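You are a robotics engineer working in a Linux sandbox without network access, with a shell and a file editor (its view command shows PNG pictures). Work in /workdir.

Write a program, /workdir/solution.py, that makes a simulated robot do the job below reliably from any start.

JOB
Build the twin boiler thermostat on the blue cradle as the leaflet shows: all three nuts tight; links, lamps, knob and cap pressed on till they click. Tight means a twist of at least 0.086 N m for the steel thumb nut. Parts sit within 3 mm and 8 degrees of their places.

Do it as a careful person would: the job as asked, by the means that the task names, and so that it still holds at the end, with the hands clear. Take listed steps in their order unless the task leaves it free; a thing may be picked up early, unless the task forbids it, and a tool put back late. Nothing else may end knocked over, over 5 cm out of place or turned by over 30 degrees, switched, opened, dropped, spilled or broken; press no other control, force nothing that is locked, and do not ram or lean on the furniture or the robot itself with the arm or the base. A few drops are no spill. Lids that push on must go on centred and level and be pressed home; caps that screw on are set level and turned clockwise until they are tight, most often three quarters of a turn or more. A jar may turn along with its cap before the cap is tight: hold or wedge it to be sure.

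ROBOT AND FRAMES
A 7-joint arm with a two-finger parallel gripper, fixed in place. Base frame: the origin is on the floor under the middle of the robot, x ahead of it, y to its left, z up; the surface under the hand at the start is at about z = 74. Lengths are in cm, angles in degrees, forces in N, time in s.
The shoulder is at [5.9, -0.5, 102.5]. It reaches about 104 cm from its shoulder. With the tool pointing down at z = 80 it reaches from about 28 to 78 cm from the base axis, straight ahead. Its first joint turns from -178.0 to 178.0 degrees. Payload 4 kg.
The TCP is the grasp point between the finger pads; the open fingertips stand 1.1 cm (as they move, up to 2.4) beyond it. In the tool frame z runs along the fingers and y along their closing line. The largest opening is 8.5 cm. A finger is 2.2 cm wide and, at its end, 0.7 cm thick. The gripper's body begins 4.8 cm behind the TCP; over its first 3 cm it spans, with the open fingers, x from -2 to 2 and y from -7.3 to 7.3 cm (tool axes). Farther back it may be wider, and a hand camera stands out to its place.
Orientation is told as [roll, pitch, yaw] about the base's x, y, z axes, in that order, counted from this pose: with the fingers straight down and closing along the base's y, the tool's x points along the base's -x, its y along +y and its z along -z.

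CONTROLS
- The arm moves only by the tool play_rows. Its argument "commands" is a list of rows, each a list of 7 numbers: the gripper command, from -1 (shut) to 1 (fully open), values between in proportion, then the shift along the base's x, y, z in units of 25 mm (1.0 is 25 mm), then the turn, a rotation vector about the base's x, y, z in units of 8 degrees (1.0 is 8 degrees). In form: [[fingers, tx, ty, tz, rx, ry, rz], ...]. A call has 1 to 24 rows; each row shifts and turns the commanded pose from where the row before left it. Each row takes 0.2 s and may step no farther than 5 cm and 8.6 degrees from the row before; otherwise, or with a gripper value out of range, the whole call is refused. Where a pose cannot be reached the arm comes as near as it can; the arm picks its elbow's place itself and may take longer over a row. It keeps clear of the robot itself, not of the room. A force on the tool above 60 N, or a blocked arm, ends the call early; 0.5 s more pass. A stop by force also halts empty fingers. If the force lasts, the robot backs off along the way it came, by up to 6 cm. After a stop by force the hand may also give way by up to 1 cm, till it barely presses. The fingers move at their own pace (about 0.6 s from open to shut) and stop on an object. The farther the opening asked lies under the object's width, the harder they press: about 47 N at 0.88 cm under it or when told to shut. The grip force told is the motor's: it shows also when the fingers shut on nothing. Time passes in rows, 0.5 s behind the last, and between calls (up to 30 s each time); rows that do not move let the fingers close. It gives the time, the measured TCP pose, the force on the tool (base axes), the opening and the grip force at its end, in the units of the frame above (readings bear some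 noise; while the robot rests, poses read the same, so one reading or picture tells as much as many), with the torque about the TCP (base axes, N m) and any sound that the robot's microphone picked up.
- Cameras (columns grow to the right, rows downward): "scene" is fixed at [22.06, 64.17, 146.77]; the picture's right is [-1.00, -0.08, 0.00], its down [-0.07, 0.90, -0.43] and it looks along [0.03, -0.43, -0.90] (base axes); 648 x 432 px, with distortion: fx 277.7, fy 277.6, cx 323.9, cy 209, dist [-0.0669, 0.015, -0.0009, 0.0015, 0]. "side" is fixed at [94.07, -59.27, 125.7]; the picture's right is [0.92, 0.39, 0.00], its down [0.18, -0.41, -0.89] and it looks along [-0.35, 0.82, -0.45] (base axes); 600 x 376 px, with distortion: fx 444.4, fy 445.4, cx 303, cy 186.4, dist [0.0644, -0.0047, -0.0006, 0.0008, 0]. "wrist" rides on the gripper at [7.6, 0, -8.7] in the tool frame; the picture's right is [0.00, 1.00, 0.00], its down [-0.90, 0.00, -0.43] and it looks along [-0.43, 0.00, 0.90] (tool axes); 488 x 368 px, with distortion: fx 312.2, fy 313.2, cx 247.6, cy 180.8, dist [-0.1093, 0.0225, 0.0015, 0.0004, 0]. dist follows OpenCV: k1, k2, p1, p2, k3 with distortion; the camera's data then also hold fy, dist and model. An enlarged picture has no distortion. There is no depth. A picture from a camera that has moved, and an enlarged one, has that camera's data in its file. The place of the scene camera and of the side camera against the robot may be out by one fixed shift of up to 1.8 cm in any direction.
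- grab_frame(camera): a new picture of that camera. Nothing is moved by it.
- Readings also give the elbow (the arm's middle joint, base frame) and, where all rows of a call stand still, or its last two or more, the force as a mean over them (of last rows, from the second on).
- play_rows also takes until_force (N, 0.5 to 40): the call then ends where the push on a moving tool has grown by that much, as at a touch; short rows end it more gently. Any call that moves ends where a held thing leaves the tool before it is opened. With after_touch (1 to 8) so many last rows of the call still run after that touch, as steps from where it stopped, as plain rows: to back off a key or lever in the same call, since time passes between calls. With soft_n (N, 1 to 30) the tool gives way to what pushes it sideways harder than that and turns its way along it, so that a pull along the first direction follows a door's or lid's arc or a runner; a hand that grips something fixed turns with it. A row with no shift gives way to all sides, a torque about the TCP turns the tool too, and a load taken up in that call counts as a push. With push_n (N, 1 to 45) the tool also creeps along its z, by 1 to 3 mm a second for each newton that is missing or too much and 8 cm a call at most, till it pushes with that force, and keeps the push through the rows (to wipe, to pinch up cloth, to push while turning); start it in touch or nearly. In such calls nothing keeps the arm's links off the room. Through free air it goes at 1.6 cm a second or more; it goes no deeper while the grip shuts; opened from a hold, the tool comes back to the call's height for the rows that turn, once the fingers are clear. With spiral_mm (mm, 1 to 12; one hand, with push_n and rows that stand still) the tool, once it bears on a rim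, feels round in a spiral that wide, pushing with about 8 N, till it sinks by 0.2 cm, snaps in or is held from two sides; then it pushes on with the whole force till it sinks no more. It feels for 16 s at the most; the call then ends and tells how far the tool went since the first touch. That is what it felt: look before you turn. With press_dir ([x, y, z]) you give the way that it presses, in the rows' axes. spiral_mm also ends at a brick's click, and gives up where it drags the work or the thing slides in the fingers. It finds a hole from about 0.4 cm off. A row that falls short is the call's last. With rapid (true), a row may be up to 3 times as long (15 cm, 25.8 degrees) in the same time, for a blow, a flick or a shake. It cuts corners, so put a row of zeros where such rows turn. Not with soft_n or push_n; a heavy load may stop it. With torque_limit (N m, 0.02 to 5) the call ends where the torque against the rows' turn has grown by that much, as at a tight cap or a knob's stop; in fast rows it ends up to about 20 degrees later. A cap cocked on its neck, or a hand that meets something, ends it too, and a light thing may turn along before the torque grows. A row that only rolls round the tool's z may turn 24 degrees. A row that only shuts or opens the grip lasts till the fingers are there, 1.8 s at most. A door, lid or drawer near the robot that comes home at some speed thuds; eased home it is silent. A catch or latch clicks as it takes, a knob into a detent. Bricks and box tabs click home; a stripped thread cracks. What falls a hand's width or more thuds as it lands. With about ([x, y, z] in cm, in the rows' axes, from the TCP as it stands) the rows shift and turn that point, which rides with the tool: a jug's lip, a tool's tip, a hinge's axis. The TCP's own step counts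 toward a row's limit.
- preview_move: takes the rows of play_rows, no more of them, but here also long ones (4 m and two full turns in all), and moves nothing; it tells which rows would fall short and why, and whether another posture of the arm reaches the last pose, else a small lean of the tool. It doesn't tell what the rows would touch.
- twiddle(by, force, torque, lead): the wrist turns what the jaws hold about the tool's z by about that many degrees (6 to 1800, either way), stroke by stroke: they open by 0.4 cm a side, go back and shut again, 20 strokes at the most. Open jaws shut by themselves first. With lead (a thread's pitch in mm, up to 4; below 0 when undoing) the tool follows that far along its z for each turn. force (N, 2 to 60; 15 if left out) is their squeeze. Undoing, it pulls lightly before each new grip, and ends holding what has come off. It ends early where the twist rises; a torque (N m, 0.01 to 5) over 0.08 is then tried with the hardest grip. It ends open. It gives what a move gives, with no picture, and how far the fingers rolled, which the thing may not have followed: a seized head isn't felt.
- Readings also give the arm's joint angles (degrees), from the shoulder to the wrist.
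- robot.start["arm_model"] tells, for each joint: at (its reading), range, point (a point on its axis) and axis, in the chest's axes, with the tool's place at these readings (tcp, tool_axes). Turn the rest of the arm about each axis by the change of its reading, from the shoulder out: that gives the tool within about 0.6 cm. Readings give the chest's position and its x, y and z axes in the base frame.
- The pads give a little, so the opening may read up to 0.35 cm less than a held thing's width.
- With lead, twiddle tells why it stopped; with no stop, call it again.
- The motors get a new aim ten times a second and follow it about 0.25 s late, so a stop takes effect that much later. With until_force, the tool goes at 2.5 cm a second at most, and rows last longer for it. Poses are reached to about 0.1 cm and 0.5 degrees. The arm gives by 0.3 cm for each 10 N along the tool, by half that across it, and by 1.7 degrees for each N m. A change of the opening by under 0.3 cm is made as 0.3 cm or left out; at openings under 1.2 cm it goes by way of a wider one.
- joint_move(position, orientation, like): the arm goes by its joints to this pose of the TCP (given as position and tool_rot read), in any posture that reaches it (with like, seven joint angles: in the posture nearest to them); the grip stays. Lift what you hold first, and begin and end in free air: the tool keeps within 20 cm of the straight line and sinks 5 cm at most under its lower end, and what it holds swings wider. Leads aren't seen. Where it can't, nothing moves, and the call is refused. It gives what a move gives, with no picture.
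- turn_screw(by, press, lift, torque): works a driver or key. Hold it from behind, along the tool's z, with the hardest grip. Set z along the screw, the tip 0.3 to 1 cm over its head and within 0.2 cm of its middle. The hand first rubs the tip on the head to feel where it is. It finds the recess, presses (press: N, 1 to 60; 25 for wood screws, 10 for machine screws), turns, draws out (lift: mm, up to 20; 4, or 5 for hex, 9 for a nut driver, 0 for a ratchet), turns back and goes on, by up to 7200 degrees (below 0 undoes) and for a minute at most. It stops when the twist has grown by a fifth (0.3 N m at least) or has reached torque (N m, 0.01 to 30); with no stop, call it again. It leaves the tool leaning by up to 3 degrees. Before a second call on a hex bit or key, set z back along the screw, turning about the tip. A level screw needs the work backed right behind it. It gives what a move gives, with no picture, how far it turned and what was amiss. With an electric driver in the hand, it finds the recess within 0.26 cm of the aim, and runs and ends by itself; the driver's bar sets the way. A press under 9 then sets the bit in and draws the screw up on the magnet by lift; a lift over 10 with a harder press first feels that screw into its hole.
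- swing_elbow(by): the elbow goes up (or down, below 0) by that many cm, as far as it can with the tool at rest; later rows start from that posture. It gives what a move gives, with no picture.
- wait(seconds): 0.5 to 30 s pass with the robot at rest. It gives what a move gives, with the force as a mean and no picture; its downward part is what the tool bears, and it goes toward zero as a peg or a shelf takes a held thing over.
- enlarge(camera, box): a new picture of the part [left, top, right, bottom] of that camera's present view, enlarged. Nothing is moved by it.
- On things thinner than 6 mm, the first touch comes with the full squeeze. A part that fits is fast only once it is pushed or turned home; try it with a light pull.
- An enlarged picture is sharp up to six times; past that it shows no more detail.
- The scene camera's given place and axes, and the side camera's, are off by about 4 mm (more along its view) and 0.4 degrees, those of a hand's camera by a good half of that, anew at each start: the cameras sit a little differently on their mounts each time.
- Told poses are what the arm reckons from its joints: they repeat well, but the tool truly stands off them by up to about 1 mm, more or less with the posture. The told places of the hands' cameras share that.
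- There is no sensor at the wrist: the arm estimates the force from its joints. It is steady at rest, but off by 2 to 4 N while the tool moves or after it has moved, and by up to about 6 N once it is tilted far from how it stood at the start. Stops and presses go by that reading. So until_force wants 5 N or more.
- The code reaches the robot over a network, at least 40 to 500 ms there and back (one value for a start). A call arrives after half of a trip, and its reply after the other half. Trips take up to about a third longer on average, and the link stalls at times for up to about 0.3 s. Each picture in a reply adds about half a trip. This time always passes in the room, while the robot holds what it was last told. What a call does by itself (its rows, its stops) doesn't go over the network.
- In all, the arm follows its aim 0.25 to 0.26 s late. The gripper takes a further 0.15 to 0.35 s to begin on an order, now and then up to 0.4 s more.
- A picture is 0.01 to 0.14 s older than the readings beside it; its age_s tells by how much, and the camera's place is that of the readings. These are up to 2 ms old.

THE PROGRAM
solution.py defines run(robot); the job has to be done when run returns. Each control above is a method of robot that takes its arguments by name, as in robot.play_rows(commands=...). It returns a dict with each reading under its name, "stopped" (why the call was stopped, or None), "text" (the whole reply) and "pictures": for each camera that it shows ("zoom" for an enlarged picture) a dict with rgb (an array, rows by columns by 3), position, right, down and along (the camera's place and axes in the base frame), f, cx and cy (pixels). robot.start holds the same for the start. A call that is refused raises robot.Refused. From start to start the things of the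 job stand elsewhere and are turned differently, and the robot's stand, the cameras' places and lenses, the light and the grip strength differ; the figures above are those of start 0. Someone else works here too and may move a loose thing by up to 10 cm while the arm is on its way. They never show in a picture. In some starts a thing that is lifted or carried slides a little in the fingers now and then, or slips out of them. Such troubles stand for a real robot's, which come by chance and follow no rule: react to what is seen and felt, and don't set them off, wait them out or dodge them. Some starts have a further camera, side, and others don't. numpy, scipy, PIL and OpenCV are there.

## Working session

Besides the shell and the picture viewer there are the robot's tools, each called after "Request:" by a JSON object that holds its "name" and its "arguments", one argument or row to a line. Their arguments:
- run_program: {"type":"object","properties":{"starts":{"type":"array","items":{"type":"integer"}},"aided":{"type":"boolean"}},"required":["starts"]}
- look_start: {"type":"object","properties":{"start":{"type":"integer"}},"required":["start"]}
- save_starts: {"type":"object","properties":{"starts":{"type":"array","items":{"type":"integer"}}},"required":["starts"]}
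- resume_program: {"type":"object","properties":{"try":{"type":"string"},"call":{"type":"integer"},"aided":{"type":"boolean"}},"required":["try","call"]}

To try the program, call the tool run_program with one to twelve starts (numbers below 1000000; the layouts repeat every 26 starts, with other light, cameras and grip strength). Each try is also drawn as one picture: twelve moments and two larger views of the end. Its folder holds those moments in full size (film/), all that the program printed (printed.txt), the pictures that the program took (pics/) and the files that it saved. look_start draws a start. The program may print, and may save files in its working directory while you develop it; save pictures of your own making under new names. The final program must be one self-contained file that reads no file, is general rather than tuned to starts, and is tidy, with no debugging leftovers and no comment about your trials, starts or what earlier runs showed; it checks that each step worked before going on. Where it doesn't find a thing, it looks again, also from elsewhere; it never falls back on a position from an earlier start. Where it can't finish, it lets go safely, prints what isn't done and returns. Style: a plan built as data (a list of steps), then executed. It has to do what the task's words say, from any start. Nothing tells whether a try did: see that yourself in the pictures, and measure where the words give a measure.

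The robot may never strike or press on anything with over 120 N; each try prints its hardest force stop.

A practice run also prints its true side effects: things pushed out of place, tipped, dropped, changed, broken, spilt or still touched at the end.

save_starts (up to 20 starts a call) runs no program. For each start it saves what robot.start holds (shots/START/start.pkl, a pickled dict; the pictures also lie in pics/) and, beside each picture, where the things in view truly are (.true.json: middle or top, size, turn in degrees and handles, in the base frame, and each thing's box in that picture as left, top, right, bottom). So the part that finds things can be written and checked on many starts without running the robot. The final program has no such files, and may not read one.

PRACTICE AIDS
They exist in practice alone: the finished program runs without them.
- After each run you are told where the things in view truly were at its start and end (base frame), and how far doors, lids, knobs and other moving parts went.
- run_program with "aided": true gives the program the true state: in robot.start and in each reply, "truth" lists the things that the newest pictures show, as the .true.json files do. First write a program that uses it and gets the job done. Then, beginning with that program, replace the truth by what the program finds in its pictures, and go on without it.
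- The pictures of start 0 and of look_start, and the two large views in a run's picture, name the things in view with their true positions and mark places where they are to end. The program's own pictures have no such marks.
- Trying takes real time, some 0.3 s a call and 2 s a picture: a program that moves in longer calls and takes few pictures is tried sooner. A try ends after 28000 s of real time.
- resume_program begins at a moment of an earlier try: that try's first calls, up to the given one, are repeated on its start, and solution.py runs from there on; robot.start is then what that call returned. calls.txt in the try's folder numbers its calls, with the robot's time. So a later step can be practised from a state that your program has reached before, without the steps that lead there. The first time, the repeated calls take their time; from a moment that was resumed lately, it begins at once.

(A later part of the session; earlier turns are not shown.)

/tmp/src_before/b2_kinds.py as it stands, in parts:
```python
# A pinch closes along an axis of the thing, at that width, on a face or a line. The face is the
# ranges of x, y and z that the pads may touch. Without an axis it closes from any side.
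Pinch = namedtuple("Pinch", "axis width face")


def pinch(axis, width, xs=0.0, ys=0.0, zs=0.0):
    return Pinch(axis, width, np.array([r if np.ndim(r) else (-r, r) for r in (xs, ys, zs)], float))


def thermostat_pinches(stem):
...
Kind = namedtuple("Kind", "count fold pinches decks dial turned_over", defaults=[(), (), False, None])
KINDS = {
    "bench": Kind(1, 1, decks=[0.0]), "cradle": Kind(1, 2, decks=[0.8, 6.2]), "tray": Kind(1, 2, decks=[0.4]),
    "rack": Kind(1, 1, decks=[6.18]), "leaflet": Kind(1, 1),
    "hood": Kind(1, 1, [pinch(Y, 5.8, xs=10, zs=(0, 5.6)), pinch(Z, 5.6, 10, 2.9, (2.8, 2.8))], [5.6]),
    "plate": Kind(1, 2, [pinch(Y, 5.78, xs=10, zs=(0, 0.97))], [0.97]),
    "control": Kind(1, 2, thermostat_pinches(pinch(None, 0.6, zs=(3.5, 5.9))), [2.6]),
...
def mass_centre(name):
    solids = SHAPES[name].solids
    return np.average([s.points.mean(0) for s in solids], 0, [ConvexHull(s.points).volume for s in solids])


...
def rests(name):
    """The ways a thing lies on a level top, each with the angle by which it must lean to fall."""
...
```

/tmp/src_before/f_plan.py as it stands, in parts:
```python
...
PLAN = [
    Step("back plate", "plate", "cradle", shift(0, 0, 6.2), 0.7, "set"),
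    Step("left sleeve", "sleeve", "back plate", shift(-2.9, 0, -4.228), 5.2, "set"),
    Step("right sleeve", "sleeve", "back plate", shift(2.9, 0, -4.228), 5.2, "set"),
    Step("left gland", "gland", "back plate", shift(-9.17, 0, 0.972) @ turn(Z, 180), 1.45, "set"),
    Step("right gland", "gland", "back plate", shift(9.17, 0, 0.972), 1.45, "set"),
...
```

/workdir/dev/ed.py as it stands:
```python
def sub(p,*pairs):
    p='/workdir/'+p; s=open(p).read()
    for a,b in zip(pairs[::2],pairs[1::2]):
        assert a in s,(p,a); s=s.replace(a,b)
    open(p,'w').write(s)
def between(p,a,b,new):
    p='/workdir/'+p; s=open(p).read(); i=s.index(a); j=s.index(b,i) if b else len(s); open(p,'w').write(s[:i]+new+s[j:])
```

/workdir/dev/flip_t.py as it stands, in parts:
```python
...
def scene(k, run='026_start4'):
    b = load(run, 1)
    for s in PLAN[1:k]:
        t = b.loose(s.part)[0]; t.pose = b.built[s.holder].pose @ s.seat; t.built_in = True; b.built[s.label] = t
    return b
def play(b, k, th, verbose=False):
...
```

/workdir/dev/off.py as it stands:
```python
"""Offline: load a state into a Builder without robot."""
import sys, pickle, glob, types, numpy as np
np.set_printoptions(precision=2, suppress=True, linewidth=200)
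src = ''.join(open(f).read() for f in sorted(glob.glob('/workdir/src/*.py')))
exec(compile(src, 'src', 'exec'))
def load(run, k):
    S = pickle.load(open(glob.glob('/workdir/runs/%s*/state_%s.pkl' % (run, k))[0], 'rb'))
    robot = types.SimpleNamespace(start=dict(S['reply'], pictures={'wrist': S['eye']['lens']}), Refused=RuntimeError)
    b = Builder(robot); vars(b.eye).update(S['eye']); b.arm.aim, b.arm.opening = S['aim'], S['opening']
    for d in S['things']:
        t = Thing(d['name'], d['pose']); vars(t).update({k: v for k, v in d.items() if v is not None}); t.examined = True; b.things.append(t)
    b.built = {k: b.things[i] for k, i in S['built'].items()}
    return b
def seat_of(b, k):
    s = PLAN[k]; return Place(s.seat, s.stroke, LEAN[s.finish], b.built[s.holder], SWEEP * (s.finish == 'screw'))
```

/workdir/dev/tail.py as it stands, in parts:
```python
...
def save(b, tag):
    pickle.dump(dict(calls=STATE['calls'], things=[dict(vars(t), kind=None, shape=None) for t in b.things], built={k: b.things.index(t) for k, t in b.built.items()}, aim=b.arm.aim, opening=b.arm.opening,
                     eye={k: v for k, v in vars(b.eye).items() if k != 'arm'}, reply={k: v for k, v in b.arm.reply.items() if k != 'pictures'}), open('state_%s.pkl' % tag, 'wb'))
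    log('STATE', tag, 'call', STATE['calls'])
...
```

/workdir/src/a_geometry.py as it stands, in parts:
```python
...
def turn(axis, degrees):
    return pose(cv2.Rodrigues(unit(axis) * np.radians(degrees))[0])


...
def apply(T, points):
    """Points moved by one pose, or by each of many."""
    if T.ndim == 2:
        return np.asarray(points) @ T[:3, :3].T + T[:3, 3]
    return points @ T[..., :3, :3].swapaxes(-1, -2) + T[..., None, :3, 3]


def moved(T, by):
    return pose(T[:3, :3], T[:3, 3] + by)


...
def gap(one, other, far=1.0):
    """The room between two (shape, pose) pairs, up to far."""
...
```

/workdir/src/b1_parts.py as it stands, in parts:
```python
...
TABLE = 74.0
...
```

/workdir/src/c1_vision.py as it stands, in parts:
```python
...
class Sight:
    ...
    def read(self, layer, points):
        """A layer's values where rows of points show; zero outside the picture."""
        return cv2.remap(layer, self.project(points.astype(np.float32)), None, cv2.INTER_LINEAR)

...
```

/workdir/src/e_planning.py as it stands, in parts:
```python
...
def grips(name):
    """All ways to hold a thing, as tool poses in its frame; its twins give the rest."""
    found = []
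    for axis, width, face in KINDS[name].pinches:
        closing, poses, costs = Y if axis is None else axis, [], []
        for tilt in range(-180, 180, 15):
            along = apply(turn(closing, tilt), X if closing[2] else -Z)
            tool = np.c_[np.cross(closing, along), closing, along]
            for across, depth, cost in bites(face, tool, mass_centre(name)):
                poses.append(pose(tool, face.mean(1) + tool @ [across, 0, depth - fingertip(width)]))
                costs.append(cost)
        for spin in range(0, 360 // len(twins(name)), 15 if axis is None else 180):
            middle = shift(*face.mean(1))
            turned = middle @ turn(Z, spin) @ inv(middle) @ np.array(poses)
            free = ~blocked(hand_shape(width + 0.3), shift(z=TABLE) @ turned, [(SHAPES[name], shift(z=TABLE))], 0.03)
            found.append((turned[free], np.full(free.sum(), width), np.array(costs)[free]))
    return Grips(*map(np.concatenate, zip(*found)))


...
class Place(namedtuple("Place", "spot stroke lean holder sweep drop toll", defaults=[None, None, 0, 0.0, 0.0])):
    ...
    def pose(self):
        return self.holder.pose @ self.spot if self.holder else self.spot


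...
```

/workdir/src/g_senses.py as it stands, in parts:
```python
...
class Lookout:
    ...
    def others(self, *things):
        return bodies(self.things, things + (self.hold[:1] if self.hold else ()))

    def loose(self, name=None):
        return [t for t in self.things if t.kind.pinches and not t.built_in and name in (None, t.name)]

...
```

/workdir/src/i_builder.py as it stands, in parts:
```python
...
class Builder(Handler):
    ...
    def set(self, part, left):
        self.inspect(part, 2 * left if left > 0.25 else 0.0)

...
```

Request:
{"name": "run_program", "arguments": {
  "starts": [2,6,13,19,24,28,33,41]
}}

```text
start 2: the program ran to its end; ended at 2466 s after 665 calls; force stops 0; side effects: none; picture: runs/044_start2/film.png
truly, at the start (base frame, cm): back plate middle [18.1, 42.8, 77.7], turned -3.0 degrees; brass immersion sleeve middle [7.2, 71.6, 77.0], turned 71.0 degrees; brass immersion sleeve middle [33.6, 20.7, 77.0], turned -66.0 degrees; control thermostat middle [46.4, 40.2, 75.7], turned 80.0 degrees; safety limiter middle [44.5, 48.3, 76.1], turned -164.0 degrees; clamp bar middle [4.2, 53.8, 74.4], turned 149.0 degrees; terminal block middle [51.7, 20.4, 75.7], turned -45.0 degrees; cable gland middle [59.2, 12.9, 75.4], turned -45.0 degrees; terminal block middle [55.2, 16.9, 75.7], turned -45.0 degrees; cable gland middle [63.1, 9.0, 75.4], turned -45.0 degrees; housing hood middle [65.5, 21.0, 76.8], turned -45.0 degrees; link plug middle [47.1, 15.8, 75.1], turned -45.0 degrees; link plug middle [50.6, 12.3, 75.1], turned -45.0 degrees; steel thumb nut middle [44.8, 11.4, 74.9], turned -45.0 degrees; steel thumb nut middle [48.7, 7.6, 74.9], turned -45.0 degrees; steel thumb nut middle [52.6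, 3.7, 74.9], turned -45.0 degrees
truly, at the end (base frame, cm): back plate middle [13.2, 56.8, 75.6], turned -35.0 degrees; brass immersion sleeve middle [7.2, 71.6, 77.0], turned 71.0 degrees; brass immersion sleeve middle [33.4, 20.9, 77.0], turned -68.0 degrees; control thermostat middle [46.4, 40.2, 75.7], turned 80.0 degrees; safety limiter middle [44.5, 48.3, 76.1], turned -164.0 degrees; clamp bar middle [3.8, 54.1, 74.4], turned 150.0 degrees; terminal block middle [51.7, 20.4, 75.7], turned -45.0 degrees; cable gland middle [59.2, 12.9, 75.4], turned -45.0 degrees; terminal block middle [55.2, 16.9, 75.7], turned -45.0 degrees; cable gland middle [63.1, 9.0, 75.4], turned -45.0 degrees; housing hood middle [65.5, 21.0, 76.8], turned -45.0 degrees; link plug middle [47.1, 15.8, 75.1], turned -45.0 degrees; link plug middle [50.6, 12.3, 75.1], turned -45.0 degrees; steel thumb nut middle [44.8, 11.4, 74.9], turned -45.0 degrees; steel thumb nut middle [48.7, 7.6, 74.9], turned -45.0 degrees; steel thumb nut middle [52.6, 3.7, 74.9], turned -45.0 degrees
DROP back plate
back plate: the plate slipped out of the fingers
DROP back plate
back plate: the plate slipped out of the fingers
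DROP back plate
back plate: the plate slipped out of the fingers
back plate: the plate slipped out of the fingers
back plate: no way is found to take the plate
back plate: no way is found to take the plate
back plate: no way is found to take the plate
back plate: no way is found to take the plate
back plate: no way is found to take the plate
back plate: no way is found to take the plate
back plate: no way is found to take the plate
back plate: no way is found to take the plate
Not done: back plate, left sleeve, right sleeve, left gland, right gland, left terminal block, right terminal block, left link, right link, control thermostat, safety limiter, clamp bar, middle nut, hood, left nut, right nut, green lamp, red lamp, knob, reset cap
real 3361 s, calls 665

start 6: the program ran to its end; ended at 281 s after 136 calls; force stops 0; side effects: none; picture: runs/044_start6/film.png
truly, at the start (base frame, cm): back plate middle [24.0, 37.5, 77.7], turned 154.0 degrees; brass immersion sleeve middle [37.7, 22.7, 77.0], turned 114.0 degrees; brass immersion sleeve middle [16.7, 53.7, 77.0], turned -160.0 degrees; control thermostat middle [59.5, 33.4, 75.7], turned -88.0 degrees; safety limiter middle [28.5, 21.6, 76.1], turned 8.0 degrees; clamp bar middle [37.0, 63.9, 74.4], turned -103.0 degrees; terminal block middle [65.1, 4.8, 75.7], turned -51.0 degrees; cable gland middle [71.9, -3.5, 75.4], turned -51.0 degrees; terminal block middle [68.3, 0.9, 75.7], turned -51.0 degrees; cable gland middle [75.4, -7.7, 75.4], turned -51.0 degrees; housing hood middle [85.7, 10.3, 76.8], turned -154.0 degrees; link plug middle [60.1, 0.7, 75.1], turned -51.0 degrees; link plug middle [63.3, -3.2, 75.1], turned -51.0 degrees; steel thumb nut middle [57.4, -3.4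, 74.9], turned -51.0 degrees; steel thumb nut middle [60.9, -7.7, 74.9], turned -51.0 degrees; steel thumb nut middle [64.4, -12.0, 74.9], turned -51.0 degrees
truly, at the end (base frame, cm): back plate middle [52.4, 24.1, 83.9], turned -45.0 degrees; brass immersion sleeve middle [38.5, 26.9, 74.7], turned 165.0 degrees; brass immersion sleeve middle [16.7, 53.7, 77.0], turned -160.0 degrees; control thermostat middle [59.5, 33.4, 75.7], turned -88.0 degrees; safety limiter middle [28.5, 21.6, 76.1], turned 8.0 degrees; clamp bar middle [37.0, 63.9, 74.4], turned -103.0 degrees; terminal block middle [65.1, 4.8, 75.7], turned -51.0 degrees; cable gland middle [71.9, -3.5, 75.4], turned -51.0 degrees; terminal block middle [68.3, 0.9, 75.7], turned -51.0 degrees; cable gland middle [75.4, -7.7, 75.4], turned -51.0 degrees; housing hood middle [85.7, 10.3, 76.8], turned -154.0 degrees; link plug middle [60.1, 0.7, 75.1], turned -51.0 degrees; link plug middle [63.3, -3.2, 75.1], turned -51.0 degrees; steel thumb nut middle [57.4, -3.4, 74.9], turned -51.0 degrees; steel thumb nut middle [60.9, -7.7, 74.9], turned -51.0 degrees; steel thumb nut middle [64.4, -12.0, 74.9], turned -51.0 degrees
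DROP back plate
back plate: the plate slipped out of the fingers
DROP back plate
back plate: the plate slipped out of the fingers
back plate: the plate slipped out of the fingers
back plate: the arm did not arrive (stopped in row 1: the held thing left the tool; the commanded pose is now the measured one)
DROP back plate
back plate: the plate slipped out of the fingers
real 392 s, calls 136

start 13: the program ran to its end; ended at 247 s after 118 calls; force stops 0; side effects: none; picture: runs/044_start13/film.png
truly, at the start (base frame, cm): back plate middle [14.4, 47.4, 77.7], turned 151.0 degrees; brass immersion sleeve middle [55.5, 34.3, 77.0], turned -154.0 degrees; brass immersion sleeve middle [29.5, 45.1, 77.0], turned 6.0 degrees; control thermostat middle [35.1, 30.4, 75.7], turned -83.0 degrees; safety limiter middle [45.7, 51.8, 76.1], turned 63.0 degrees; clamp bar middle [48.8, 60.1, 74.4], turned 170.0 degrees; terminal block middle [67.2, 5.1, 75.7], turned -47.0 degrees; cable gland middle [74.6, -2.7, 75.4], turned -47.0 degrees; terminal block middle [70.6, 1.4, 75.7], turned -47.0 degrees; cable gland middle [78.3, -6.7, 75.4], turned -47.0 degrees; housing hood middle [65.1, 25.1, 76.8], turned -39.0 degrees; link plug middle [62.5, 0.6, 75.1], turned -47.0 degrees; link plug middle [65.9, -3.0, 75.1], turned -47.0 degrees; steel thumb nut middle [60.1, -3.7, 74.9], turned -47.0 degrees; steel thumb nut middle [63.9, -7.7, 74.9], turned -47.0 degrees; steel thumb nut middle [67.6, -11.7, 74.9], turned -47.0 degrees
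truly, at the end (base frame, cm): back plate middle [52.3, 24.0, 83.9], turned 135.0 degrees; brass immersion sleeve middle [55.5, 34.3, 77.0], turned -154.0 degrees; brass immersion sleeve middle [29.5, 45.1, 77.0], turned 6.0 degrees; control thermostat middle [32.1, 17.7, 75.7], turned -164.0 degrees; safety limiter middle [45.7, 51.8, 76.1], turned 63.0 degrees; clamp bar middle [48.8, 60.1, 74.4], turned 170.0 degrees; terminal block middle [67.2, 5.1, 75.7], turned -47.0 degrees; cable gland middle [74.6, -2.7, 75.4], turned -47.0 degrees; terminal block middle [70.6, 1.4, 75.7], turned -47.0 degrees; cable gland middle [78.3, -6.7, 75.4], turned -47.0 degrees; housing hood middle [65.1, 25.1, 76.8], turned -39.0 degrees; link plug middle [62.5, 0.6, 75.1], turned -47.0 degrees; link plug middle [65.9, -3.0, 75.1], turned -47.0 degrees; steel thumb nut middle [60.1, -3.7, 74.9], turned -47.0 degrees; steel thumb nut middle [63.9, -7.7, 74.9], turned -47.0 degrees; steel thumb nut middle [67.6, -11.7, 74.9], turned -47.0 degrees
DROP back plate
back plate: the plate slipped out of the fingers
DROP back plate
back plate: the plate slipped out of the fingers
DROP back plate
back plate: the plate slipped out of the fingers
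real 367 s, calls 118

start 19: the program ran to its end; ended at 245 s after 115 calls; force stops 0; side effects: none; picture: runs/044_start19/film.png
truly, at the start (base frame, cm): back plate middle [7.4, 65.5, 77.7], turned 62.0 degrees; brass immersion sleeve middle [19.4, 43.6, 77.0], turned 135.0 degrees; brass immersion sleeve middle [23.2, 76.4, 77.0], turned 125.0 degrees; control thermostat middle [37.0, 24.0, 75.7], turned 99.0 degrees; safety limiter middle [36.9, 35.4, 75.7], turned 86.0 degrees; clamp bar middle [27.7, 36.1, 74.4], turned 39.0 degrees; terminal block middle [61.2, 22.8, 75.7], turned -55.0 degrees; cable gland middle [67.3, 14.0, 75.4], turned -55.0 degrees; terminal block middle [64.1, 18.7, 75.7], turned -55.0 degrees; cable gland middle [70.5, 9.5, 75.4], turned -55.0 degrees; housing hood middle [83.2, 37.4, 76.8], turned -147.0 degrees; link plug middle [55.9, 19.1, 75.1], turned -55.0 degrees; link plug middle [58.7, 15.0, 75.1], turned -55.0 degrees; steel thumb nut middle [52.9, 15.2, 74.9], turned -55.0 degrees; steel thumb nut middle [56.0, 10.6, 74.9], turned -55.0 degrees; steel thumb nut middle [59.2, 6.1, 74.9], turned -55.0 degrees
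truly, at the end (base frame, cm): back plate middle [45.3, 38.1, 83.9], turned 135.0 degrees; brass immersion sleeve middle [19.4, 43.6, 77.0], turned 135.0 degrees; brass immersion sleeve middle [23.2, 76.4, 77.0], turned 125.0 degrees; control thermostat middle [36.4, 22.7, 75.7], turned 86.0 degrees; safety limiter middle [37.0, 36.8, 75.7], turned -64.0 degrees; clamp bar middle [27.7, 36.1, 74.4], turned 39.0 degrees; terminal block middle [61.2, 22.8, 75.7], turned -55.0 degrees; cable gland middle [67.3, 14.0, 75.4], turned -55.0 degrees; terminal block middle [64.1, 18.7, 75.7], turned -55.0 degrees; cable gland middle [70.5, 9.5, 75.4], turned -55.0 degrees; housing hood middle [83.2, 37.4, 76.8], turned -147.0 degrees; link plug middle [55.9, 19.1, 75.1], turned -55.0 degrees; link plug middle [58.7, 15.0, 75.1], turned -55.0 degrees; steel thumb nut middle [52.9, 15.2, 74.9], turned -55.0 degrees; steel thumb nut middle [56.0, 10.6, 74.9], turned -55.0 degrees; steel thumb nut middle [59.2, 6.1, 74.9], turned -55.0 degrees
DROP back plate
back plate: the plate slipped out of the fingers
DROP back plate
back plate: the plate slipped out of the fingers
DROP back plate
back plate: the plate slipped out of the fingers
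real 347 s, calls 115

start 24: the program ran to its end; ended at 226 s after 110 calls; force stops 0; side effects: none; picture: runs/044_start24/film.png
truly, at the start (base frame, cm): back plate middle [29.7, 51.3, 77.7], turned 143.0 degrees; brass immersion sleeve middle [15.0, 70.4, 77.0], turned -70.0 degrees; brass immersion sleeve middle [17.4, 53.8, 77.0], turned 42.0 degrees; control thermostat middle [49.3, 49.0, 76.5], turned 59.0 degrees; safety limiter middle [56.3, 53.5, 75.7], turned 96.0 degrees; clamp bar middle [39.2, 38.2, 74.4], turned -152.0 degrees; terminal block middle [60.6, 30.8, 75.7], turned -48.0 degrees; cable gland middle [67.7, 22.8, 75.4], turned -48.0 degrees; terminal block middle [63.9, 27.1, 75.7], turned -48.0 degrees; cable gland middle [71.4, 18.7, 75.4], turned -48.0 degrees; housing hood middle [72.5, 45.3, 76.8], turned 142.0 degrees; link plug middle [55.8, 26.5, 75.1], turned -48.0 degrees; link plug middle [59.1, 22.8, 75.1], turned -48.0 degrees; steel thumb nut middle [53.3, 22.2, 74.9], turned -48.0 degrees; steel thumb nut middle [56.9, 18.1, 74.9], turned -48.0 degrees; steel thumb nut middle [60.6, 14.0, 74.9], turned -48.0 degrees
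truly, at the end (base frame, cm): back plate middle [52.3, 45.3, 83.9], turned 135.0 degrees; brass immersion sleeve middle [15.0, 70.4, 77.0], turned -70.0 degrees; brass immersion sleeve middle [17.4, 53.8, 77.0], turned 42.0 degrees; control thermostat middle [70.9, 28.4, 76.5], turned 42.0 degrees; safety limiter middle [56.3, 53.5, 75.7], turned 96.0 degrees; clamp bar middle [39.2, 38.2, 74.4], turned -152.0 degrees; terminal block middle [60.6, 30.8, 75.7], turned -48.0 degrees; cable gland middle [67.7, 22.8, 75.4], turned -48.0 degrees; terminal block middle [63.9, 27.1, 75.7], turned -48.0 degrees; cable gland middle [71.4, 18.7, 75.4], turned -48.0 degrees; housing hood middle [72.5, 45.3, 76.8], turned 142.0 degrees; link plug middle [55.8, 26.5, 75.1], turned -48.0 degrees; link plug middle [59.1, 22.7, 75.1], turned -48.0 degrees; steel thumb nut middle [53.3, 22.2, 74.9], turned -48.0 degrees; steel thumb nut middle [56.9, 18.1, 74.9], turned -48.0 degrees; steel thumb nut middle [60.6, 14.0, 74.9], turned -48.0 degrees
DROP back plate
back plate: the control slipped out of the fingers
DROP back plate
back plate: the plate slipped out of the fingers
DROP back plate
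back plate: the plate slipped out of the fingers
real 321 s, calls 110

start 28: the program ran to its end; ended at 1729 s after 517 calls; force stops 0; side effects: none; picture: runs/044_start28/film.png
truly, at the start (base frame, cm): back plate middle [18.1, 42.8, 77.7], turned -3.0 degrees; brass immersion sleeve middle [7.2, 71.6, 77.0], turned 71.0 degrees; brass immersion sleeve middle [33.6, 20.7, 77.0], turned -66.0 degrees; control thermostat middle [46.4, 40.2, 75.7], turned 80.0 degrees; safety limiter middle [44.5, 48.3, 76.1], turned -164.0 degrees; clamp bar middle [4.2, 53.8, 74.4], turned 149.0 degrees; terminal block middle [51.7, 20.4, 75.7], turned -45.0 degrees; cable gland middle [59.2, 12.9, 75.4], turned -45.0 degrees; terminal block middle [55.2, 16.9, 75.7], turned -45.0 degrees; cable gland middle [63.1, 9.0, 75.4], turned -45.0 degrees; housing hood middle [65.5, 21.0, 76.8], turned -45.0 degrees; link plug middle [47.1, 15.8, 75.1], turned -45.0 degrees; link plug middle [50.6, 12.3, 75.1], turned -45.0 degrees; steel thumb nut middle [44.8, 11.4, 74.9], turned -45.0 degrees; steel thumb nut middle [48.7, 7.6, 74.9], turned -45.0 degrees; steel thumb nut middle [52.6, 3.7, 74.9], turned -45.0 degrees
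truly, at the end (base frame, cm): back plate middle [10.7, 58.3, 75.6], turned -45.0 degrees; brass immersion sleeve middle [2.6, 72.6, 74.7], turned -115.0 degrees; brass immersion sleeve middle [33.6, 20.7, 77.0], turned -66.0 degrees; control thermostat middle [46.4, 40.2, 75.7], turned 80.0 degrees; safety limiter middle [44.5, 48.3, 76.1], turned -164.0 degrees; clamp bar middle [4.2, 53.8, 74.4], turned 149.0 degrees; terminal block middle [51.7, 20.4, 75.7], turned -45.0 degrees; cable gland middle [59.2, 12.9, 75.4], turned -45.0 degrees; terminal block middle [55.2, 16.9, 75.7], turned -45.0 degrees; cable gland middle [63.1, 9.0, 75.4], turned -45.0 degrees; housing hood middle [65.5, 21.0, 76.8], turned -45.0 degrees; link plug middle [47.1, 15.8, 75.1], turned -45.0 degrees; link plug middle [50.6, 12.3, 75.1], turned -45.0 degrees; steel thumb nut middle [44.8, 11.4, 74.9], turned -45.0 degrees; steel thumb nut middle [48.7, 7.6, 74.9], turned -45.0 degrees; steel thumb nut middle [52.6, 3.7, 74.9], turned -45.0 degrees
DROP back plate
back plate: the plate slipped out of the fingers
DROP back plate
back plate: the plate slipped out of the fingers
back plate: no way is found to take the plate
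back plate: no way is found to take the plate
back plate: no way is found to take the plate
back plate: no way is found to take the plate
back plate: no way is found to take the plate
back plate: no way is found to take the plate
DROP back plate
back plate: the sleeve slipped out of the fingers
back plate: the plate cannot be taken where it lies
back plate: the plate cannot be taken where it lies
back plate: the plate cannot be taken where it lies
Not done: back plate, left sleeve, right sleeve, left gland, right gland, left terminal block, right terminal block, left link, right link, control thermostat, safety limiter, clamp bar, middle nut, hood, left nut, right nut, green lamp, red lamp, knob, reset cap
real 2438 s, calls 517

start 33: the program ran to its end; ended at 221 s after 115 calls; force stops 0; side effects: none; picture: runs/044_start33/film.png
truly, at the start (base frame, cm): back plate middle [20.1, 56.7, 77.7], turned 30.0 degrees; brass immersion sleeve middle [52.2, 57.6, 77.0], turned 104.0 degrees; brass immersion sleeve middle [39.0, 37.1, 77.0], turned 62.0 degrees; control thermostat middle [22.3, 51.2, 76.1], turned 43.0 degrees; safety limiter middle [55.7, 37.2, 76.5], turned 53.0 degrees; clamp bar middle [57.6, 52.5, 74.4], turned 146.0 degrees; terminal block middle [61.9, 22.6, 75.7], turned -47.0 degrees; cable gland middle [69.1, 14.8, 75.4], turned -47.0 degrees; terminal block middle [65.3, 19.0, 75.7], turned -47.0 degrees; cable gland middle [72.9, 10.7, 75.4], turned -47.0 degrees; housing hood middle [75.0, 31.7, 76.8], turned -18.0 degrees; link plug middle [57.1, 18.2, 75.1], turned -47.0 degrees; link plug middle [60.5, 14.5, 75.1], turned -47.0 degrees; steel thumb nut middle [54.7, 13.9, 74.9], turned -47.0 degrees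; steel thumb nut middle [58.4, 9.9, 74.9], turned -47.0 degrees; steel thumb nut middle [62.1, 5.8, 74.9], turned -47.0 degrees
truly, at the end (base frame, cm): back plate middle [52.4, 38.2, 83.9], turned -45.0 degrees; brass immersion sleeve middle [52.2, 57.6, 77.0], turned 104.0 degrees; brass immersion sleeve middle [39.0, 37.1, 77.0], turned 62.0 degrees; control thermostat middle [22.3, 51.2, 76.1], turned 43.0 degrees; safety limiter middle [36.2, 46.1, 76.1], turned -94.0 degrees; clamp bar middle [57.6, 52.5, 74.4], turned 146.0 degrees; terminal block middle [61.9, 22.6, 75.7], turned -47.0 degrees; cable gland middle [69.1, 14.8, 75.4], turned -47.0 degrees; terminal block middle [65.3, 19.0, 75.7], turned -47.0 degrees; cable gland middle [72.9, 10.7, 75.4], turned -47.0 degrees; housing hood middle [75.0, 31.7, 76.8], turned -18.0 degrees; link plug middle [57.1, 18.2, 75.1], turned -47.0 degrees; link plug middle [60.5, 14.5, 75.1], turned -47.0 degrees; steel thumb nut middle [54.7, 13.9, 74.9], turned -47.0 degrees; steel thumb nut middle [58.4, 9.9, 74.9], turned -47.0 degrees; steel thumb nut middle [62.1, 5.8, 74.9], turned -47.0 degrees
DROP back plate
back plate: the limiter slipped out of the fingers
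DROP back plate
back plate: the plate slipped out of the fingers
DROP back plate
back plate: the plate slipped out of the fingers
real 357 s, calls 115

start 41: the program ran to its end; ended at 231 s after 109 calls; force stops 0; side effects: none; picture: runs/044_start41/film.png
truly, at the start (base frame, cm): back plate middle [14.2, 49.8, 77.7], turned 124.0 degrees; brass immersion sleeve middle [45.8, 50.7, 77.0], turned -111.0 degrees; brass immersion sleeve middle [29.3, 76.7, 75.1], turned -65.0 degrees; control thermostat middle [26.4, 47.5, 76.1], turned 41.0 degrees; safety limiter middle [27.1, 63.5, 75.7], turned -67.0 degrees; clamp bar middle [27.5, 53.1, 74.4], turned -35.0 degrees; terminal block middle [59.5, 20.1, 75.7], turned -46.0 degrees; cable gland middle [66.9, 12.3, 75.4], turned -46.0 degrees; terminal block middle [62.9, 16.5, 75.7], turned -46.0 degrees; cable gland middle [70.7, 8.4, 75.4], turned -46.0 degrees; housing hood middle [60.8, 35.4, 76.8], turned -56.0 degrees; link plug middle [54.8, 15.6, 75.1], turned -46.0 degrees; link plug middle [58.2, 11.9, 75.1], turned -46.0 degrees; steel thumb nut middle [52.4, 11.2, 74.9], turned -46.0 degrees; steel thumb nut middle [56.2, 7.2, 74.9], turned -46.0 degrees; steel thumb nut middle [60.1, 3.3, 74.9], turned -46.0 degrees
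truly, at the end (base frame, cm): back plate middle [45.3, 38.1, 83.9], turned 135.0 degrees; brass immersion sleeve middle [45.8, 50.7, 77.0], turned -111.0 degrees; brass immersion sleeve middle [29.3, 76.7, 75.1], turned -65.0 degrees; control thermostat middle [26.4, 47.5, 76.1], turned 41.0 degrees; safety limiter middle [27.1, 63.5, 75.7], turned -67.0 degrees; clamp bar middle [27.5, 53.1, 74.4], turned -35.0 degrees; terminal block middle [59.5, 20.1, 75.7], turned -46.0 degrees; cable gland middle [66.9, 12.3, 75.4], turned -46.0 degrees; terminal block middle [62.9, 16.5, 75.7], turned -46.0 degrees; cable gland middle [70.7, 8.4, 75.4], turned -46.0 degrees; housing hood middle [60.8, 35.4, 76.8], turned -56.0 degrees; link plug middle [54.8, 15.6, 75.1], turned -46.0 degrees; link plug middle [58.2, 11.9, 75.1], turned -46.0 degrees; steel thumb nut middle [52.4, 11.2, 74.9], turned -46.0 degrees; steel thumb nut middle [56.2, 7.2, 74.9], turned -46.0 degrees; steel thumb nut middle [60.1, 3.3, 74.9], turned -46.0 degrees
DROP back plate
back plate: the plate slipped out of the fingers
DROP back plate
back plate: the plate slipped out of the fingers
DROP back plate
back plate: the plate slipped out of the fingers
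real 352 s, calls 109
```

```bash
cd /workdir; for s in 2 28; do echo == $s; grep -n "DROP\|^ *> \(make_room\|drag\|carry\|do\)\|^ *! do" runs/044_start$s/log.txt | sed 's/  */ /g' | cut -c1-60 | head -34 | tr '\n' ';'; echo; done; python3 - <<'E'
from PIL import Image
W=Image.new('RGB',(1280,800))
for i,s in enumerate((2,28)): W.paste(Image.open(f'/workdir/runs/044_start{s}/film.png').crop((0,600,1280,1000)),(0,400*i))
W.save('/workdir/v.png')
E
```

```text
== 2
1:> do back plate (0s);36: > carry plate (162s);48: DROP 8 13 [28.9 33.07 87.38];54: ! do the plate slipped out of the fingers;56:> do back plate (191s);70: > carry plate (220s);80: DROP 3 7 [31.76 29.4 84.1 ];86: ! do the plate slipped out of the fingers;87:> do back plate (234s);101: > carry plate (263s);112: DROP 0 6 [31.45 28.23 79.46];118: ! do the plate slipped out of the fingers;119:> do back plate (279s);133: > carry plate (307s);147: ! do the plate slipped out of the fingers;148:> do back plate (322s);162: > carry plate (344s);164: > make_room plate (344s);165: > drag plate (344s);184: > make_room plate (382s);185: > drag plate (382s);204: > make_room plate (418s);205: > drag plate (418s);220: > make_room plate (458s);221: > drag plate (458s);240: > make_room plate (480s);241: > drag plate (480s);260: > make_room plate (501s);261: > drag plate (501s);276: > make_room plate (552s);277: > drag plate (552s);285: ! do no way is found to take the plate;286:> do back plate (607s);287: > carry plate (612s);
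== 28
1:> do back plate (0s);36: > carry plate (156s);48: DROP 0 13 [18.21 42.73 80.16];54: ! do the plate slipped out of the fingers;56:> do back plate (181s);70: > carry plate (209s);81: DROP 6 13 [25.26 36.8 87.22];87: ! do the plate slipped out of the fingers;88:> do back plate (223s);102: > carry plate (253s);104: > make_room plate (253s);105: > drag plate (253s);118: > make_room plate (308s);119: > drag plate (308s);134: > make_room plate (350s);135: > drag plate (350s);148: > make_room plate (383s);149: > drag plate (383s);164: > make_room plate (421s);165: > drag plate (421s);185: > make_room plate (468s);186: > drag plate (468s);205: > make_room plate (493s);206: > drag plate (493s);218: ! do no way is found to take the plate;219:> do back plate (509s);220: > carry plate (515s);231: > make_room plate (523s);232: > drag plate (523s);249: > make_room plate (546s);250: > drag plate (546s);265: > make_room plate (575s);266: > drag plate (575s);281: > make_room plate (602s);
```

View /workdir/v.png

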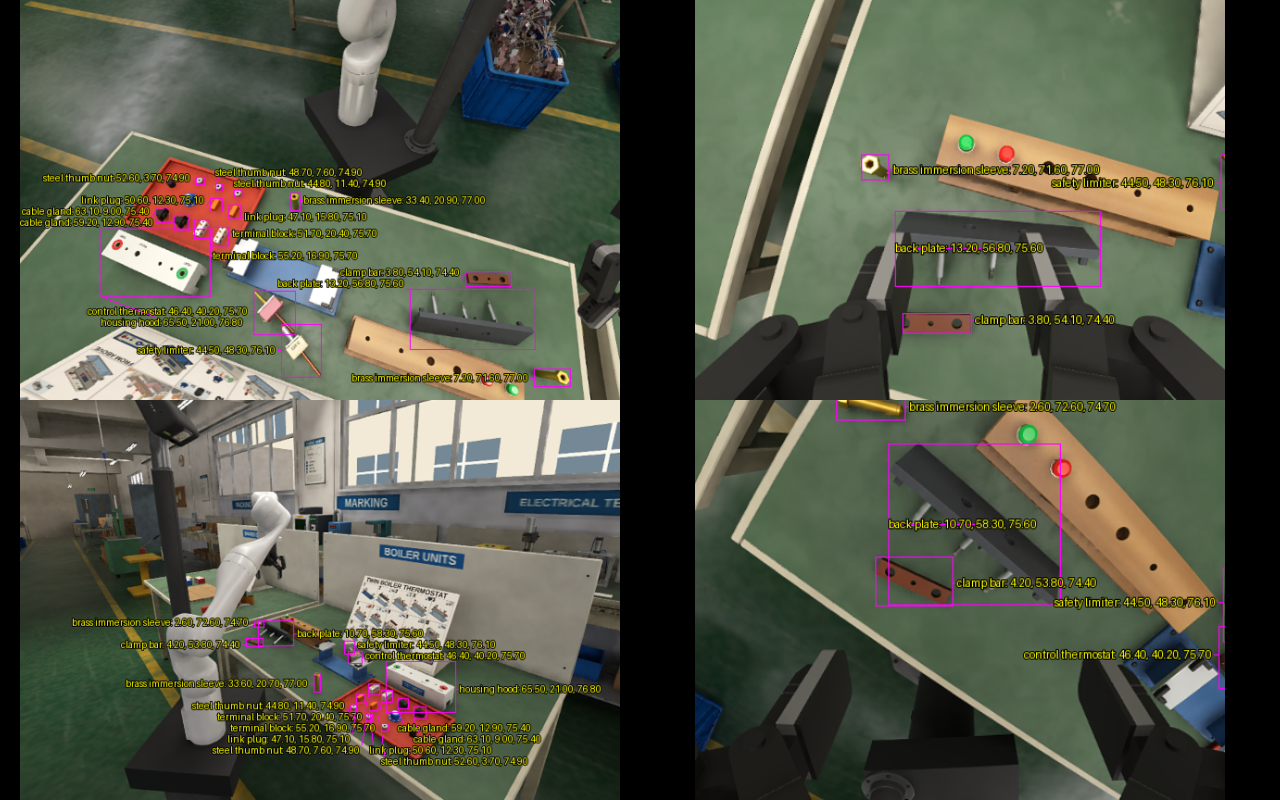

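```bash
cd /workdir && grep -n -A22 "^def plate_shape" src/b1_parts.py; cat dev/flip_t.py; cat > dev/t1.py <<'E'
from dev.off import *
for n,k in KINDS.items():
    if k.pinches: print(n, [(r.pose[2,:3].round(2).tolist(), round(r.steadiness)) for r in rests(n)])
print(mass_centre('plate'))
E
python3 -m dev.t1
```

```text
83:def plate_shape():
84-    low = [block("dark", (x * s - 0.12, x * s + 0.12), 1.5, (0.9, 2.2)) for x in (1.03, 4.77) for s in BOTH]
85-    for s, t in CORNERS:
86-        low += [block("dark", (6.54 * s, 8.54 * s), (1.35 * t, 2.11 * t), (0.9, 1.48)),
87-                block("dark", (8.835 * s, 9.635 * s), (1.24 * t, 1.86 * t), (0.9, 2.4))]
88-    return Shape([block("dark", 10.17, 2.888, (0, 0.972))] + stud(0, 0.357, 4.4, 6.105)
89-                 + stud(-5.71, 0.4, 6.2, 7.4) + stud(5.71, 0.4, 6.2, 7.4),
90-                 [mark(circle(0.683, 0.972, (2.9 * s, 0))) for s in BOTH], low)
91-
92-
93-def sleeve_shape():
94-    return Shape([rod("brass", [(0.5, 0), (0.59, 0.12), (0.59, 5.3)]),
95-                  rod("brass", [(0.993, 5.2), (0.993, 6.04), (0.948, 6.08)], sides=6)],
96-                 [mark(circle(0.507, 6.08, sides=6))])
97-
98-
99-def gland_shape():
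100-    round_parts = [rod("black", [(0.534, -0.666), (0.688, -0.52), (0.688, 0)]),
101-                   rod("black", [(1.163, 0), (1.163, 0.952)], sides=6, phase=30),
102-                   rod("black", [(0.895, 0.5), (0.895, 1.642), (0.743, 1.932), (0.38, 2.052)])]
103-    level = shift(z=1) @ turn(Y, 90)
104-    return Shape([block("black", 0.145, 1.493, (0, 2.0), 0.05)] + [s.placed(level) for s in round_parts],
105-                 [mark(apply(level, circle(0.38, 2.052, sides=14)), X)])
"""Offline: every kind in every rest -> how many takes to the seat?"""
exec(open('/workdir/dev/off.py').read())
import time
def scene(k, run='026_start4'):
    b = load(run, 1)
    for s in PLAN[1:k]:
        t = b.loose(s.part)[0]; t.pose = b.built[s.holder].pose @ s.seat; t.built_in = True; b.built[s.label] = t
    return b
def play(b, k, th, verbose=False):
    seat = seat_of(b, k); out = []
    for n in range(6):
        g, w = b.choose_grip(th, seat, b.things)
        if g is None: return out + ['NOGRIP']
        b.hold = Hold(th, g, w); place, T = b.choose_place(seat); b.hold = None
        out.append('%.1f:%d>%d%s' % (w, angle((th.pose @ g)[:3, 2], -Z), angle((T @ g)[:3, 2], -Z), 'S' if place is seat else 'R' if place.holder else '(%d)' % angle(T[:3, 2], Z)))
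        if place is seat: return out
        th.pose = T; th.put_down.append(T)
    return out + ['LOOP']
if __name__ == '__main__':
    for k in map(int, sys.argv[1:]):
        name = PLAN[k].part
        for r in rests(name):
            for (x, y), yaw in (((50, 33), 20), ((42, 57), 140), ((30, 56), 260)):
                b = scene(k); th = b.loose(name)[0]; T = turn(Z, yaw) @ r.pose; th.pose = moved(T, [x, y, TABLE] - apply(T, th.shape.middle) * [1, 1, 0])
                t = time.time(); print(name, r.pose[2, :3], 'st%.0f' % r.steadiness, *play(b, k, th), '%.0fs' % (time.time() - t), flush=True)
hood [([0.0, 0.0, 1.0], 46), ([-1.0, 0.0, 0.0], 15), ([0.0, 1.0, 0.0], 44), ([1.0, 0.0, 0.0], 15), ([0.0, -1.0, 0.0], 44), ([-0.0, -0.0, -1.0], 34)]
plate [([0.0, 0.0, 1.0], 76), ([0.0, 0.92, -0.39], 18)]
control [([0.0, 1.0, 0.02], 28), ([-1.0, 0.0, 0.0], 26)]
limiter [([0.0, 1.0, 0.02], 29), ([-1.0, 0.0, 0.0], 24)]
bar [([0.0, 0.0, 1.0], 68), ([0.0, 1.0, 0.0], 22), ([1.0, 0.0, 0.0], 5)]
sleeve [([0.0, 0.0, 1.0], 10), ([-0.86, -0.5, 0.05], 22), ([0.0, 0.0, -1.0], 15)]
knob [([0.0, 0.0, 1.0], 61), ([0.93, -0.0, -0.37], 6), ([0.0, 0.01, -1.0], 46)]
link [([0.0, 0.0, 1.0], 28), ([1.0, 0.0, 0.0], 41), ([0.0, 1.0, 0.0], 20), ([0.0, 0.0, -1.0], 42)]
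terminal [([0.0, 0.0, 1.0], 33), ([-1.0, 0.0, 0.0], 47), ([0.0, 1.0, 0.0], 19), ([0.0, -0.67, -0.75], 9)]
gland [([0.0, 0.0, 1.0], 14), ([0.87, 0.5, 0.0], 9), ([-0.36, 0.93, 0.0], 14), ([-0.36, -0.93, 0.0], 14), ([0.87, -0.5, 0.0], 9), ([1.0, 0.0, 0.0], 21), ([-1.0, 0.0, 0.0], 16)]
green lamp [([0.0, 0.0, 1.0], 15), ([1.0, 0.0, 0.0], 9), ([0.0, 0.0, -1.0], 26)]
red lamp [([0.0, 0.0, 1.0], 15), ([1.0, 0.0, 0.0], 9), ([0.0, 0.0, -1.0], 26)]
cap [([0.0, 0.0, 1.0], 37), ([1.0, -0.0, -0.0], 9), ([0.81, -0.0, -0.58], 7), ([0.0, 0.0, -1.0], 44)]
nut [([0.0, 0.0, 1.0], 64), ([1.0, 0.0, -0.0], 9), ([0.0, 0.0, -1.0], 50)]
[-0.   -0.    0.74]
```

```bash
cd /workdir && cat > /tmp/e.py <<'E'
exec(open('/workdir/dev/ed.py').read())
sub('src/b2_kinds.py', "[pinch(Y, 5.78, xs=10, zs=(0, 0.97))], [0.97]),", "[pinch(Y, 5.78, xs=10, zs=(0, 0.97)), pinch(None, 0.71, zs=(2.4, 4.3))], [0.97]),")
E
python3 /tmp/e.py; cat > dev/t1.py <<'E'
exec(open('/workdir/dev/flip_t.py').read().split("if __name__")[0])
G=grips('plate'); print([(w,(G.widths==w).sum(), G.costs[G.widths==w].min()) for w in set(G.widths)])
r=rests('plate')[1]
for (x,y) in ((13,56),(28,36),(45,46),(60,50),(36,62)):
  for yaw in range(0,360,45):
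    b=load('044_start2',0); th=b.loose('plate')[0]; b.things=[t for t in b.things if t.name not in ('control','limiter','bar','sleeve')]
    T=turn(Z,yaw)@r.pose; th.pose=moved(T,[x,y,TABLE]-apply(T,th.shape.middle)*[1,1,0])
    if min(gap((th.shape,th.pose),o) for o in b.others(th))<0: continue
    t=time.time(); print((x,y),yaw,*play(b,0,th),'%.0fs'%(time.time()-t),flush=True)
E
python3 -m dev.t1
```

```text
[(np.float64(0.71), np.int64(1871), np.float64(1.6601658312752052)), (np.float64(5.78), np.int64(980), np.float64(0.705887191385571))]Traceback (most recent call last):
  File "<frozen runpy>", line 203, in _run_module_as_main
  File "<frozen runpy>", line 88, in _run_code
  File "/workdir/dev/t1.py", line 6, in <module>
    b=load('044_start2',0); th=b.loose('plate')[0]; b.things=[t for t in b.things if t.name not in ('control','limiter','bar','sleeve')]
                               ~~~~~~~~~~~~~~~~^^^
IndexError: list index out of range
```

```bash
cd /workdir && sed -i "s/th=b.loose('plate')\[0\]; b.things=\[t for t in b.things if t.name not in ('control','limiter','bar','sleeve')\]/th=Thing('plate',np.eye(4)); b.things=[t for t in b.things if t.name not in ('control','limiter','bar','sleeve')]+[th]/" dev/t1.py && python3 -m dev.t1; cat all.sh; ls dev/lay | wc -l; head -30 dev/sim.py
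```

```text
[(np.float64(0.71), np.int64(1871), np.float64(1.6601658312752052)), (np.float64(5.78), np.int64(980), np.float64(0.705887191385571))]
(13, 56) 90 0.7:22>22(112) 0.7:54>59(0) 0.7:29>29S 11s
(13, 56) 135 0.7:27>27(112) 0.7:54>59(0) 0.7:29>29S 10s
(13, 56) 180 0.7:22>22(112) 0.7:54>59(0) 0.7:29>29S 12s
(13, 56) 315 0.7:37>75(0) 0.7:29>29S 6s
(28, 36) 90 0.7:7>7(112) 0.7:54>59(0) 0.7:29>29S 16s
(28, 36) 135 0.7:22>22(112) 0.7:54>59(0) 0.7:29>29S 13s
(28, 36) 315 0.7:47>75(0) 0.7:29>30S 7s
(45, 46) 315 0.7:47>75(0) 0.7:29>29S 6s
(36, 62) 135 NOGRIP 2s
#!/bin/bash
# all.sh N.. : dry runs, two at a time
cd /workdir; echo "$@" | tr ' ' '\n' | OMP_NUM_THREADS=1 xargs -P2 -I{} python3 -m dev.sim {} 2>&1 | grep -v "^  " | cut -c1-${W:-700}
26
"""Kinematic dry run of the whole plan on a stored layout: python3 -m dev.sim N.. [from=K to=K]"""
from dev.sv import *
OPT=dict(a.split('=') for a in sys.argv[1:] if '=' in a)
class Fake:
    Refused=RuntimeError
    def __init__(s):
        s.start=pickle.load(open('/workdir/shots/2/start.pkl','rb')); s.T=tool_pose(s.start); s.w=8.5; s.t=0; s.notes=[]; s.stop=0; s.start['joint angles']=[0]*7
    def reply(s):
        return dict(position=s.T[:3,3].copy(),tool_rot=Rotation.from_matrix((s.T@inv(DOWN))[:3,:3]).as_euler('xyz',degrees=True),width=s.w,stopped=None,text='snap two sides rose to the torque',wrist_force=[0,0,0],t=s.t,**{'joint angles':[0]*7})
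    def play_rows(s,commands,**k):
        b=s.b
        for r in commands:
            r=np.array(r); s.T=moved(spun(s.T,8*r[4:],s.T[:3,3]),2.5*r[1:4]); w=(r[0]+1)*4.25; s.t+=.2
            s.w=max(w,s.stop)
            span,a=posture(s.T)
            if span>73.3 or span<28 or a[3]>117 or abs(a[4])>172 or abs(a[2])>160: s.notes.append('LIMIT %.1f %s'%(span,a.round()))
            m=min([gap((hand_shape(round(s.w,1)),s.T),o,.1) for o in b.others()]+[lowest(hand_shape(round(s.w,1)),s.T)-TABLE]) if not s.quiet else 1
            if m<-.12: s.notes.append('HIT %.2f %s at %s'%(m,[t.name for t in b.things[1:] if gap((hand_shape(round(s.w,1)),s.T),(t.shape,t.pose))<-.1],s.T[:3,3].round()))
        return s.reply()
    def joint_move(s,**k): return s.reply()
    twiddle=joint_move
class Dry(Builder):
    def note(s,*a): s.arm.robot.notes.append(' '.join(map(str,a)))
    def survey(s,aside=0): pass
    def line_up(s,t,seat): g,w=Builder.line_up(s,t,seat); s.arm.robot.stop=w; return g,w
    def let_go(s,T): s.arm.robot.stop=0; Builder.let_go(s,T)
    def relocate(s,t): return True
    def examine(s,t): s.look_down(t.middle,24+.5*t.shape.radius); t.examined=True
    def measure_hold(s): pass
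    def measure_holder(s,h,L,least): return [s.travel(T) for T in L]
```

```bash
cd /workdir && cat > /tmp/e.py <<'E'
exec(open('/workdir/dev/ed.py').read())
sub('src/b2_kinds.py', '''"plate": Kind(1, 2, [pinch(Y, 5.78, xs=10, zs=(0, 0.97)), pinch(None, 0.71, zs=(2.4, 4.3))], [0.97]),''',
'''"plate": Kind(1, 2, [pinch(Y, 5.78, xs=10, zs=(0, 0.97)), pinch(Z, 0.97, 4.5, 2.88, (0.49, 0.49)),
                         pinch(None, 0.71, zs=(2.4, 4.3), toll=4)], [0.97]),''',
'''# ranges of x, y and z that the pads may touch. Without an axis it closes from any side.
Pinch = namedtuple("Pinch", "axis width face")


def pinch(axis, width, xs=0.0, ys=0.0, zs=0.0):
    return Pinch(axis, width, np.array([r if np.ndim(r) else (-r, r) for r in (xs, ys, zs)], float))
''',
'''# ranges of x, y and z that the pads may touch. Without an axis it closes from any side.
# A toll makes it a second choice.
Pinch = namedtuple("Pinch", "axis width face toll")


def pinch(axis, width, xs=0.0, ys=0.0, zs=0.0, toll=0.0):
    return Pinch(axis, width, np.array([r if np.ndim(r) else (-r, r) for r in (xs, ys, zs)], float), toll)
''')
sub('src/e_planning.py', "for axis, width, face in KINDS[name].pinches:", "for axis, width, face, toll in KINDS[name].pinches:", "costs.append(cost)", "costs.append(cost + toll)")
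E
python3 /tmp/e.py; python3 -m dev.t1; cat > dev/t2.py <<'E'
exec(open('/workdir/dev/flip_t.py').read().split("if __name__")[0])
for k in (1,3,5,7,9,10,11,12,13,16,18,19):
    name=PLAN[k].part; out=[]
    for r in rests(name):
        b = scene(k); th = b.loose(name)[0]; T = turn(Z, 140) @ r.pose; th.pose = moved(T, [42, 57, TABLE] - apply(T, th.shape.middle) * [1, 1, 0])
        res=play(b,k,th); out.append('%s:%s'%(r.pose[2,:3].round(1), len(res) if res[-1].endswith('S') else res[-1]))
    print(name,*out,flush=True)
E
timeout 550 python3 -m dev.t2
```

```text
[(np.float64(0.97), np.int64(724), np.float64(1.0551657921894533)), (np.float64(0.71), np.int64(1871), np.float64(5.660165831275205)), (np.float64(5.78), np.int64(980), np.float64(0.705887191385571))]
(13, 56) 90 1.0:22>22(112) 0.7:54>59(0) 5.8:29>29S 24s
(13, 56) 135 1.0:22>22(112) 0.7:54>59(0) 5.8:29>29S 21s
(13, 56) 180 1.0:22>22(112) 0.7:54>59(0) 5.8:29>29S 15s
(13, 56) 315 0.7:37>75(0) 5.8:29>29S 8s
(28, 36) 90 1.0:22>22(112) 0.7:54>59(0) 0.7:29>29S 15s
(28, 36) 135 1.0:22>22(112) 0.7:54>59(0) 0.7:29>29S 18s
(28, 36) 315 0.7:60>59(0) 5.8:29>29S 9s
(45, 46) 315 0.7:47>75(0) 5.8:29>29S 6s
(36, 62) 135 NOGRIP 3s
sleeve [0. 0. 1.]:1 [-0.9 -0.5  0.1]:2 [ 0.  0. -1.]:3
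gland [0. 0. 1.]:NOGRIP [0.9 0.5 0. ]:3 [-0.4  0.9  0. ]:3 [-0.4 -0.9  0. ]:2 [ 0.9 -0.5  0. ]:4 [1. 0. 0.]:NOGRIP [-1.  0.  0.]:NOGRIP
terminal [0. 0. 1.]:2 [-1.  0.  0.]:NOGRIP [0. 1. 0.]:NOGRIP [ 0.  -0.7 -0.7]:4
link [0. 0. 1.]:1 [1. 0. 0.]:NOGRIP [0. 1. 0.]:NOGRIP [ 0.  0. -1.]:5
control [0. 1. 0.]:2 [-1.  0.  0.]:1
limiter [0. 1. 0.]:2 [-1.  0.  0.]:1
bar [0. 0. 1.]:NOGRIP [0. 1. 0.]:3 [1. 0. 0.]:1
nut [0. 0. 1.]:1 [ 1.  0. -0.]:NOGRIP [ 0.  0. -1.]:3
hood [0. 0. 1.]:1 [-1.  0.  0.]:2 [0. 1. 0.]:NOGRIP [1. 0. 0.]:1 [ 0. -1.  0.]:NOGRIP [-0. -0. -1.]:2
green lamp [0. 0. 1.]:1 [1. 0. 0.]:NOGRIP [ 0.  0. -1.]:3
knob [0. 0. 1.]:1 [ 0.9 -0.  -0.4]:NOGRIP [ 0.  0. -1.]:6
Still running in the background as job /tmp/bash_jobs.1000/c9db21e8bcec (pid 10478).
```

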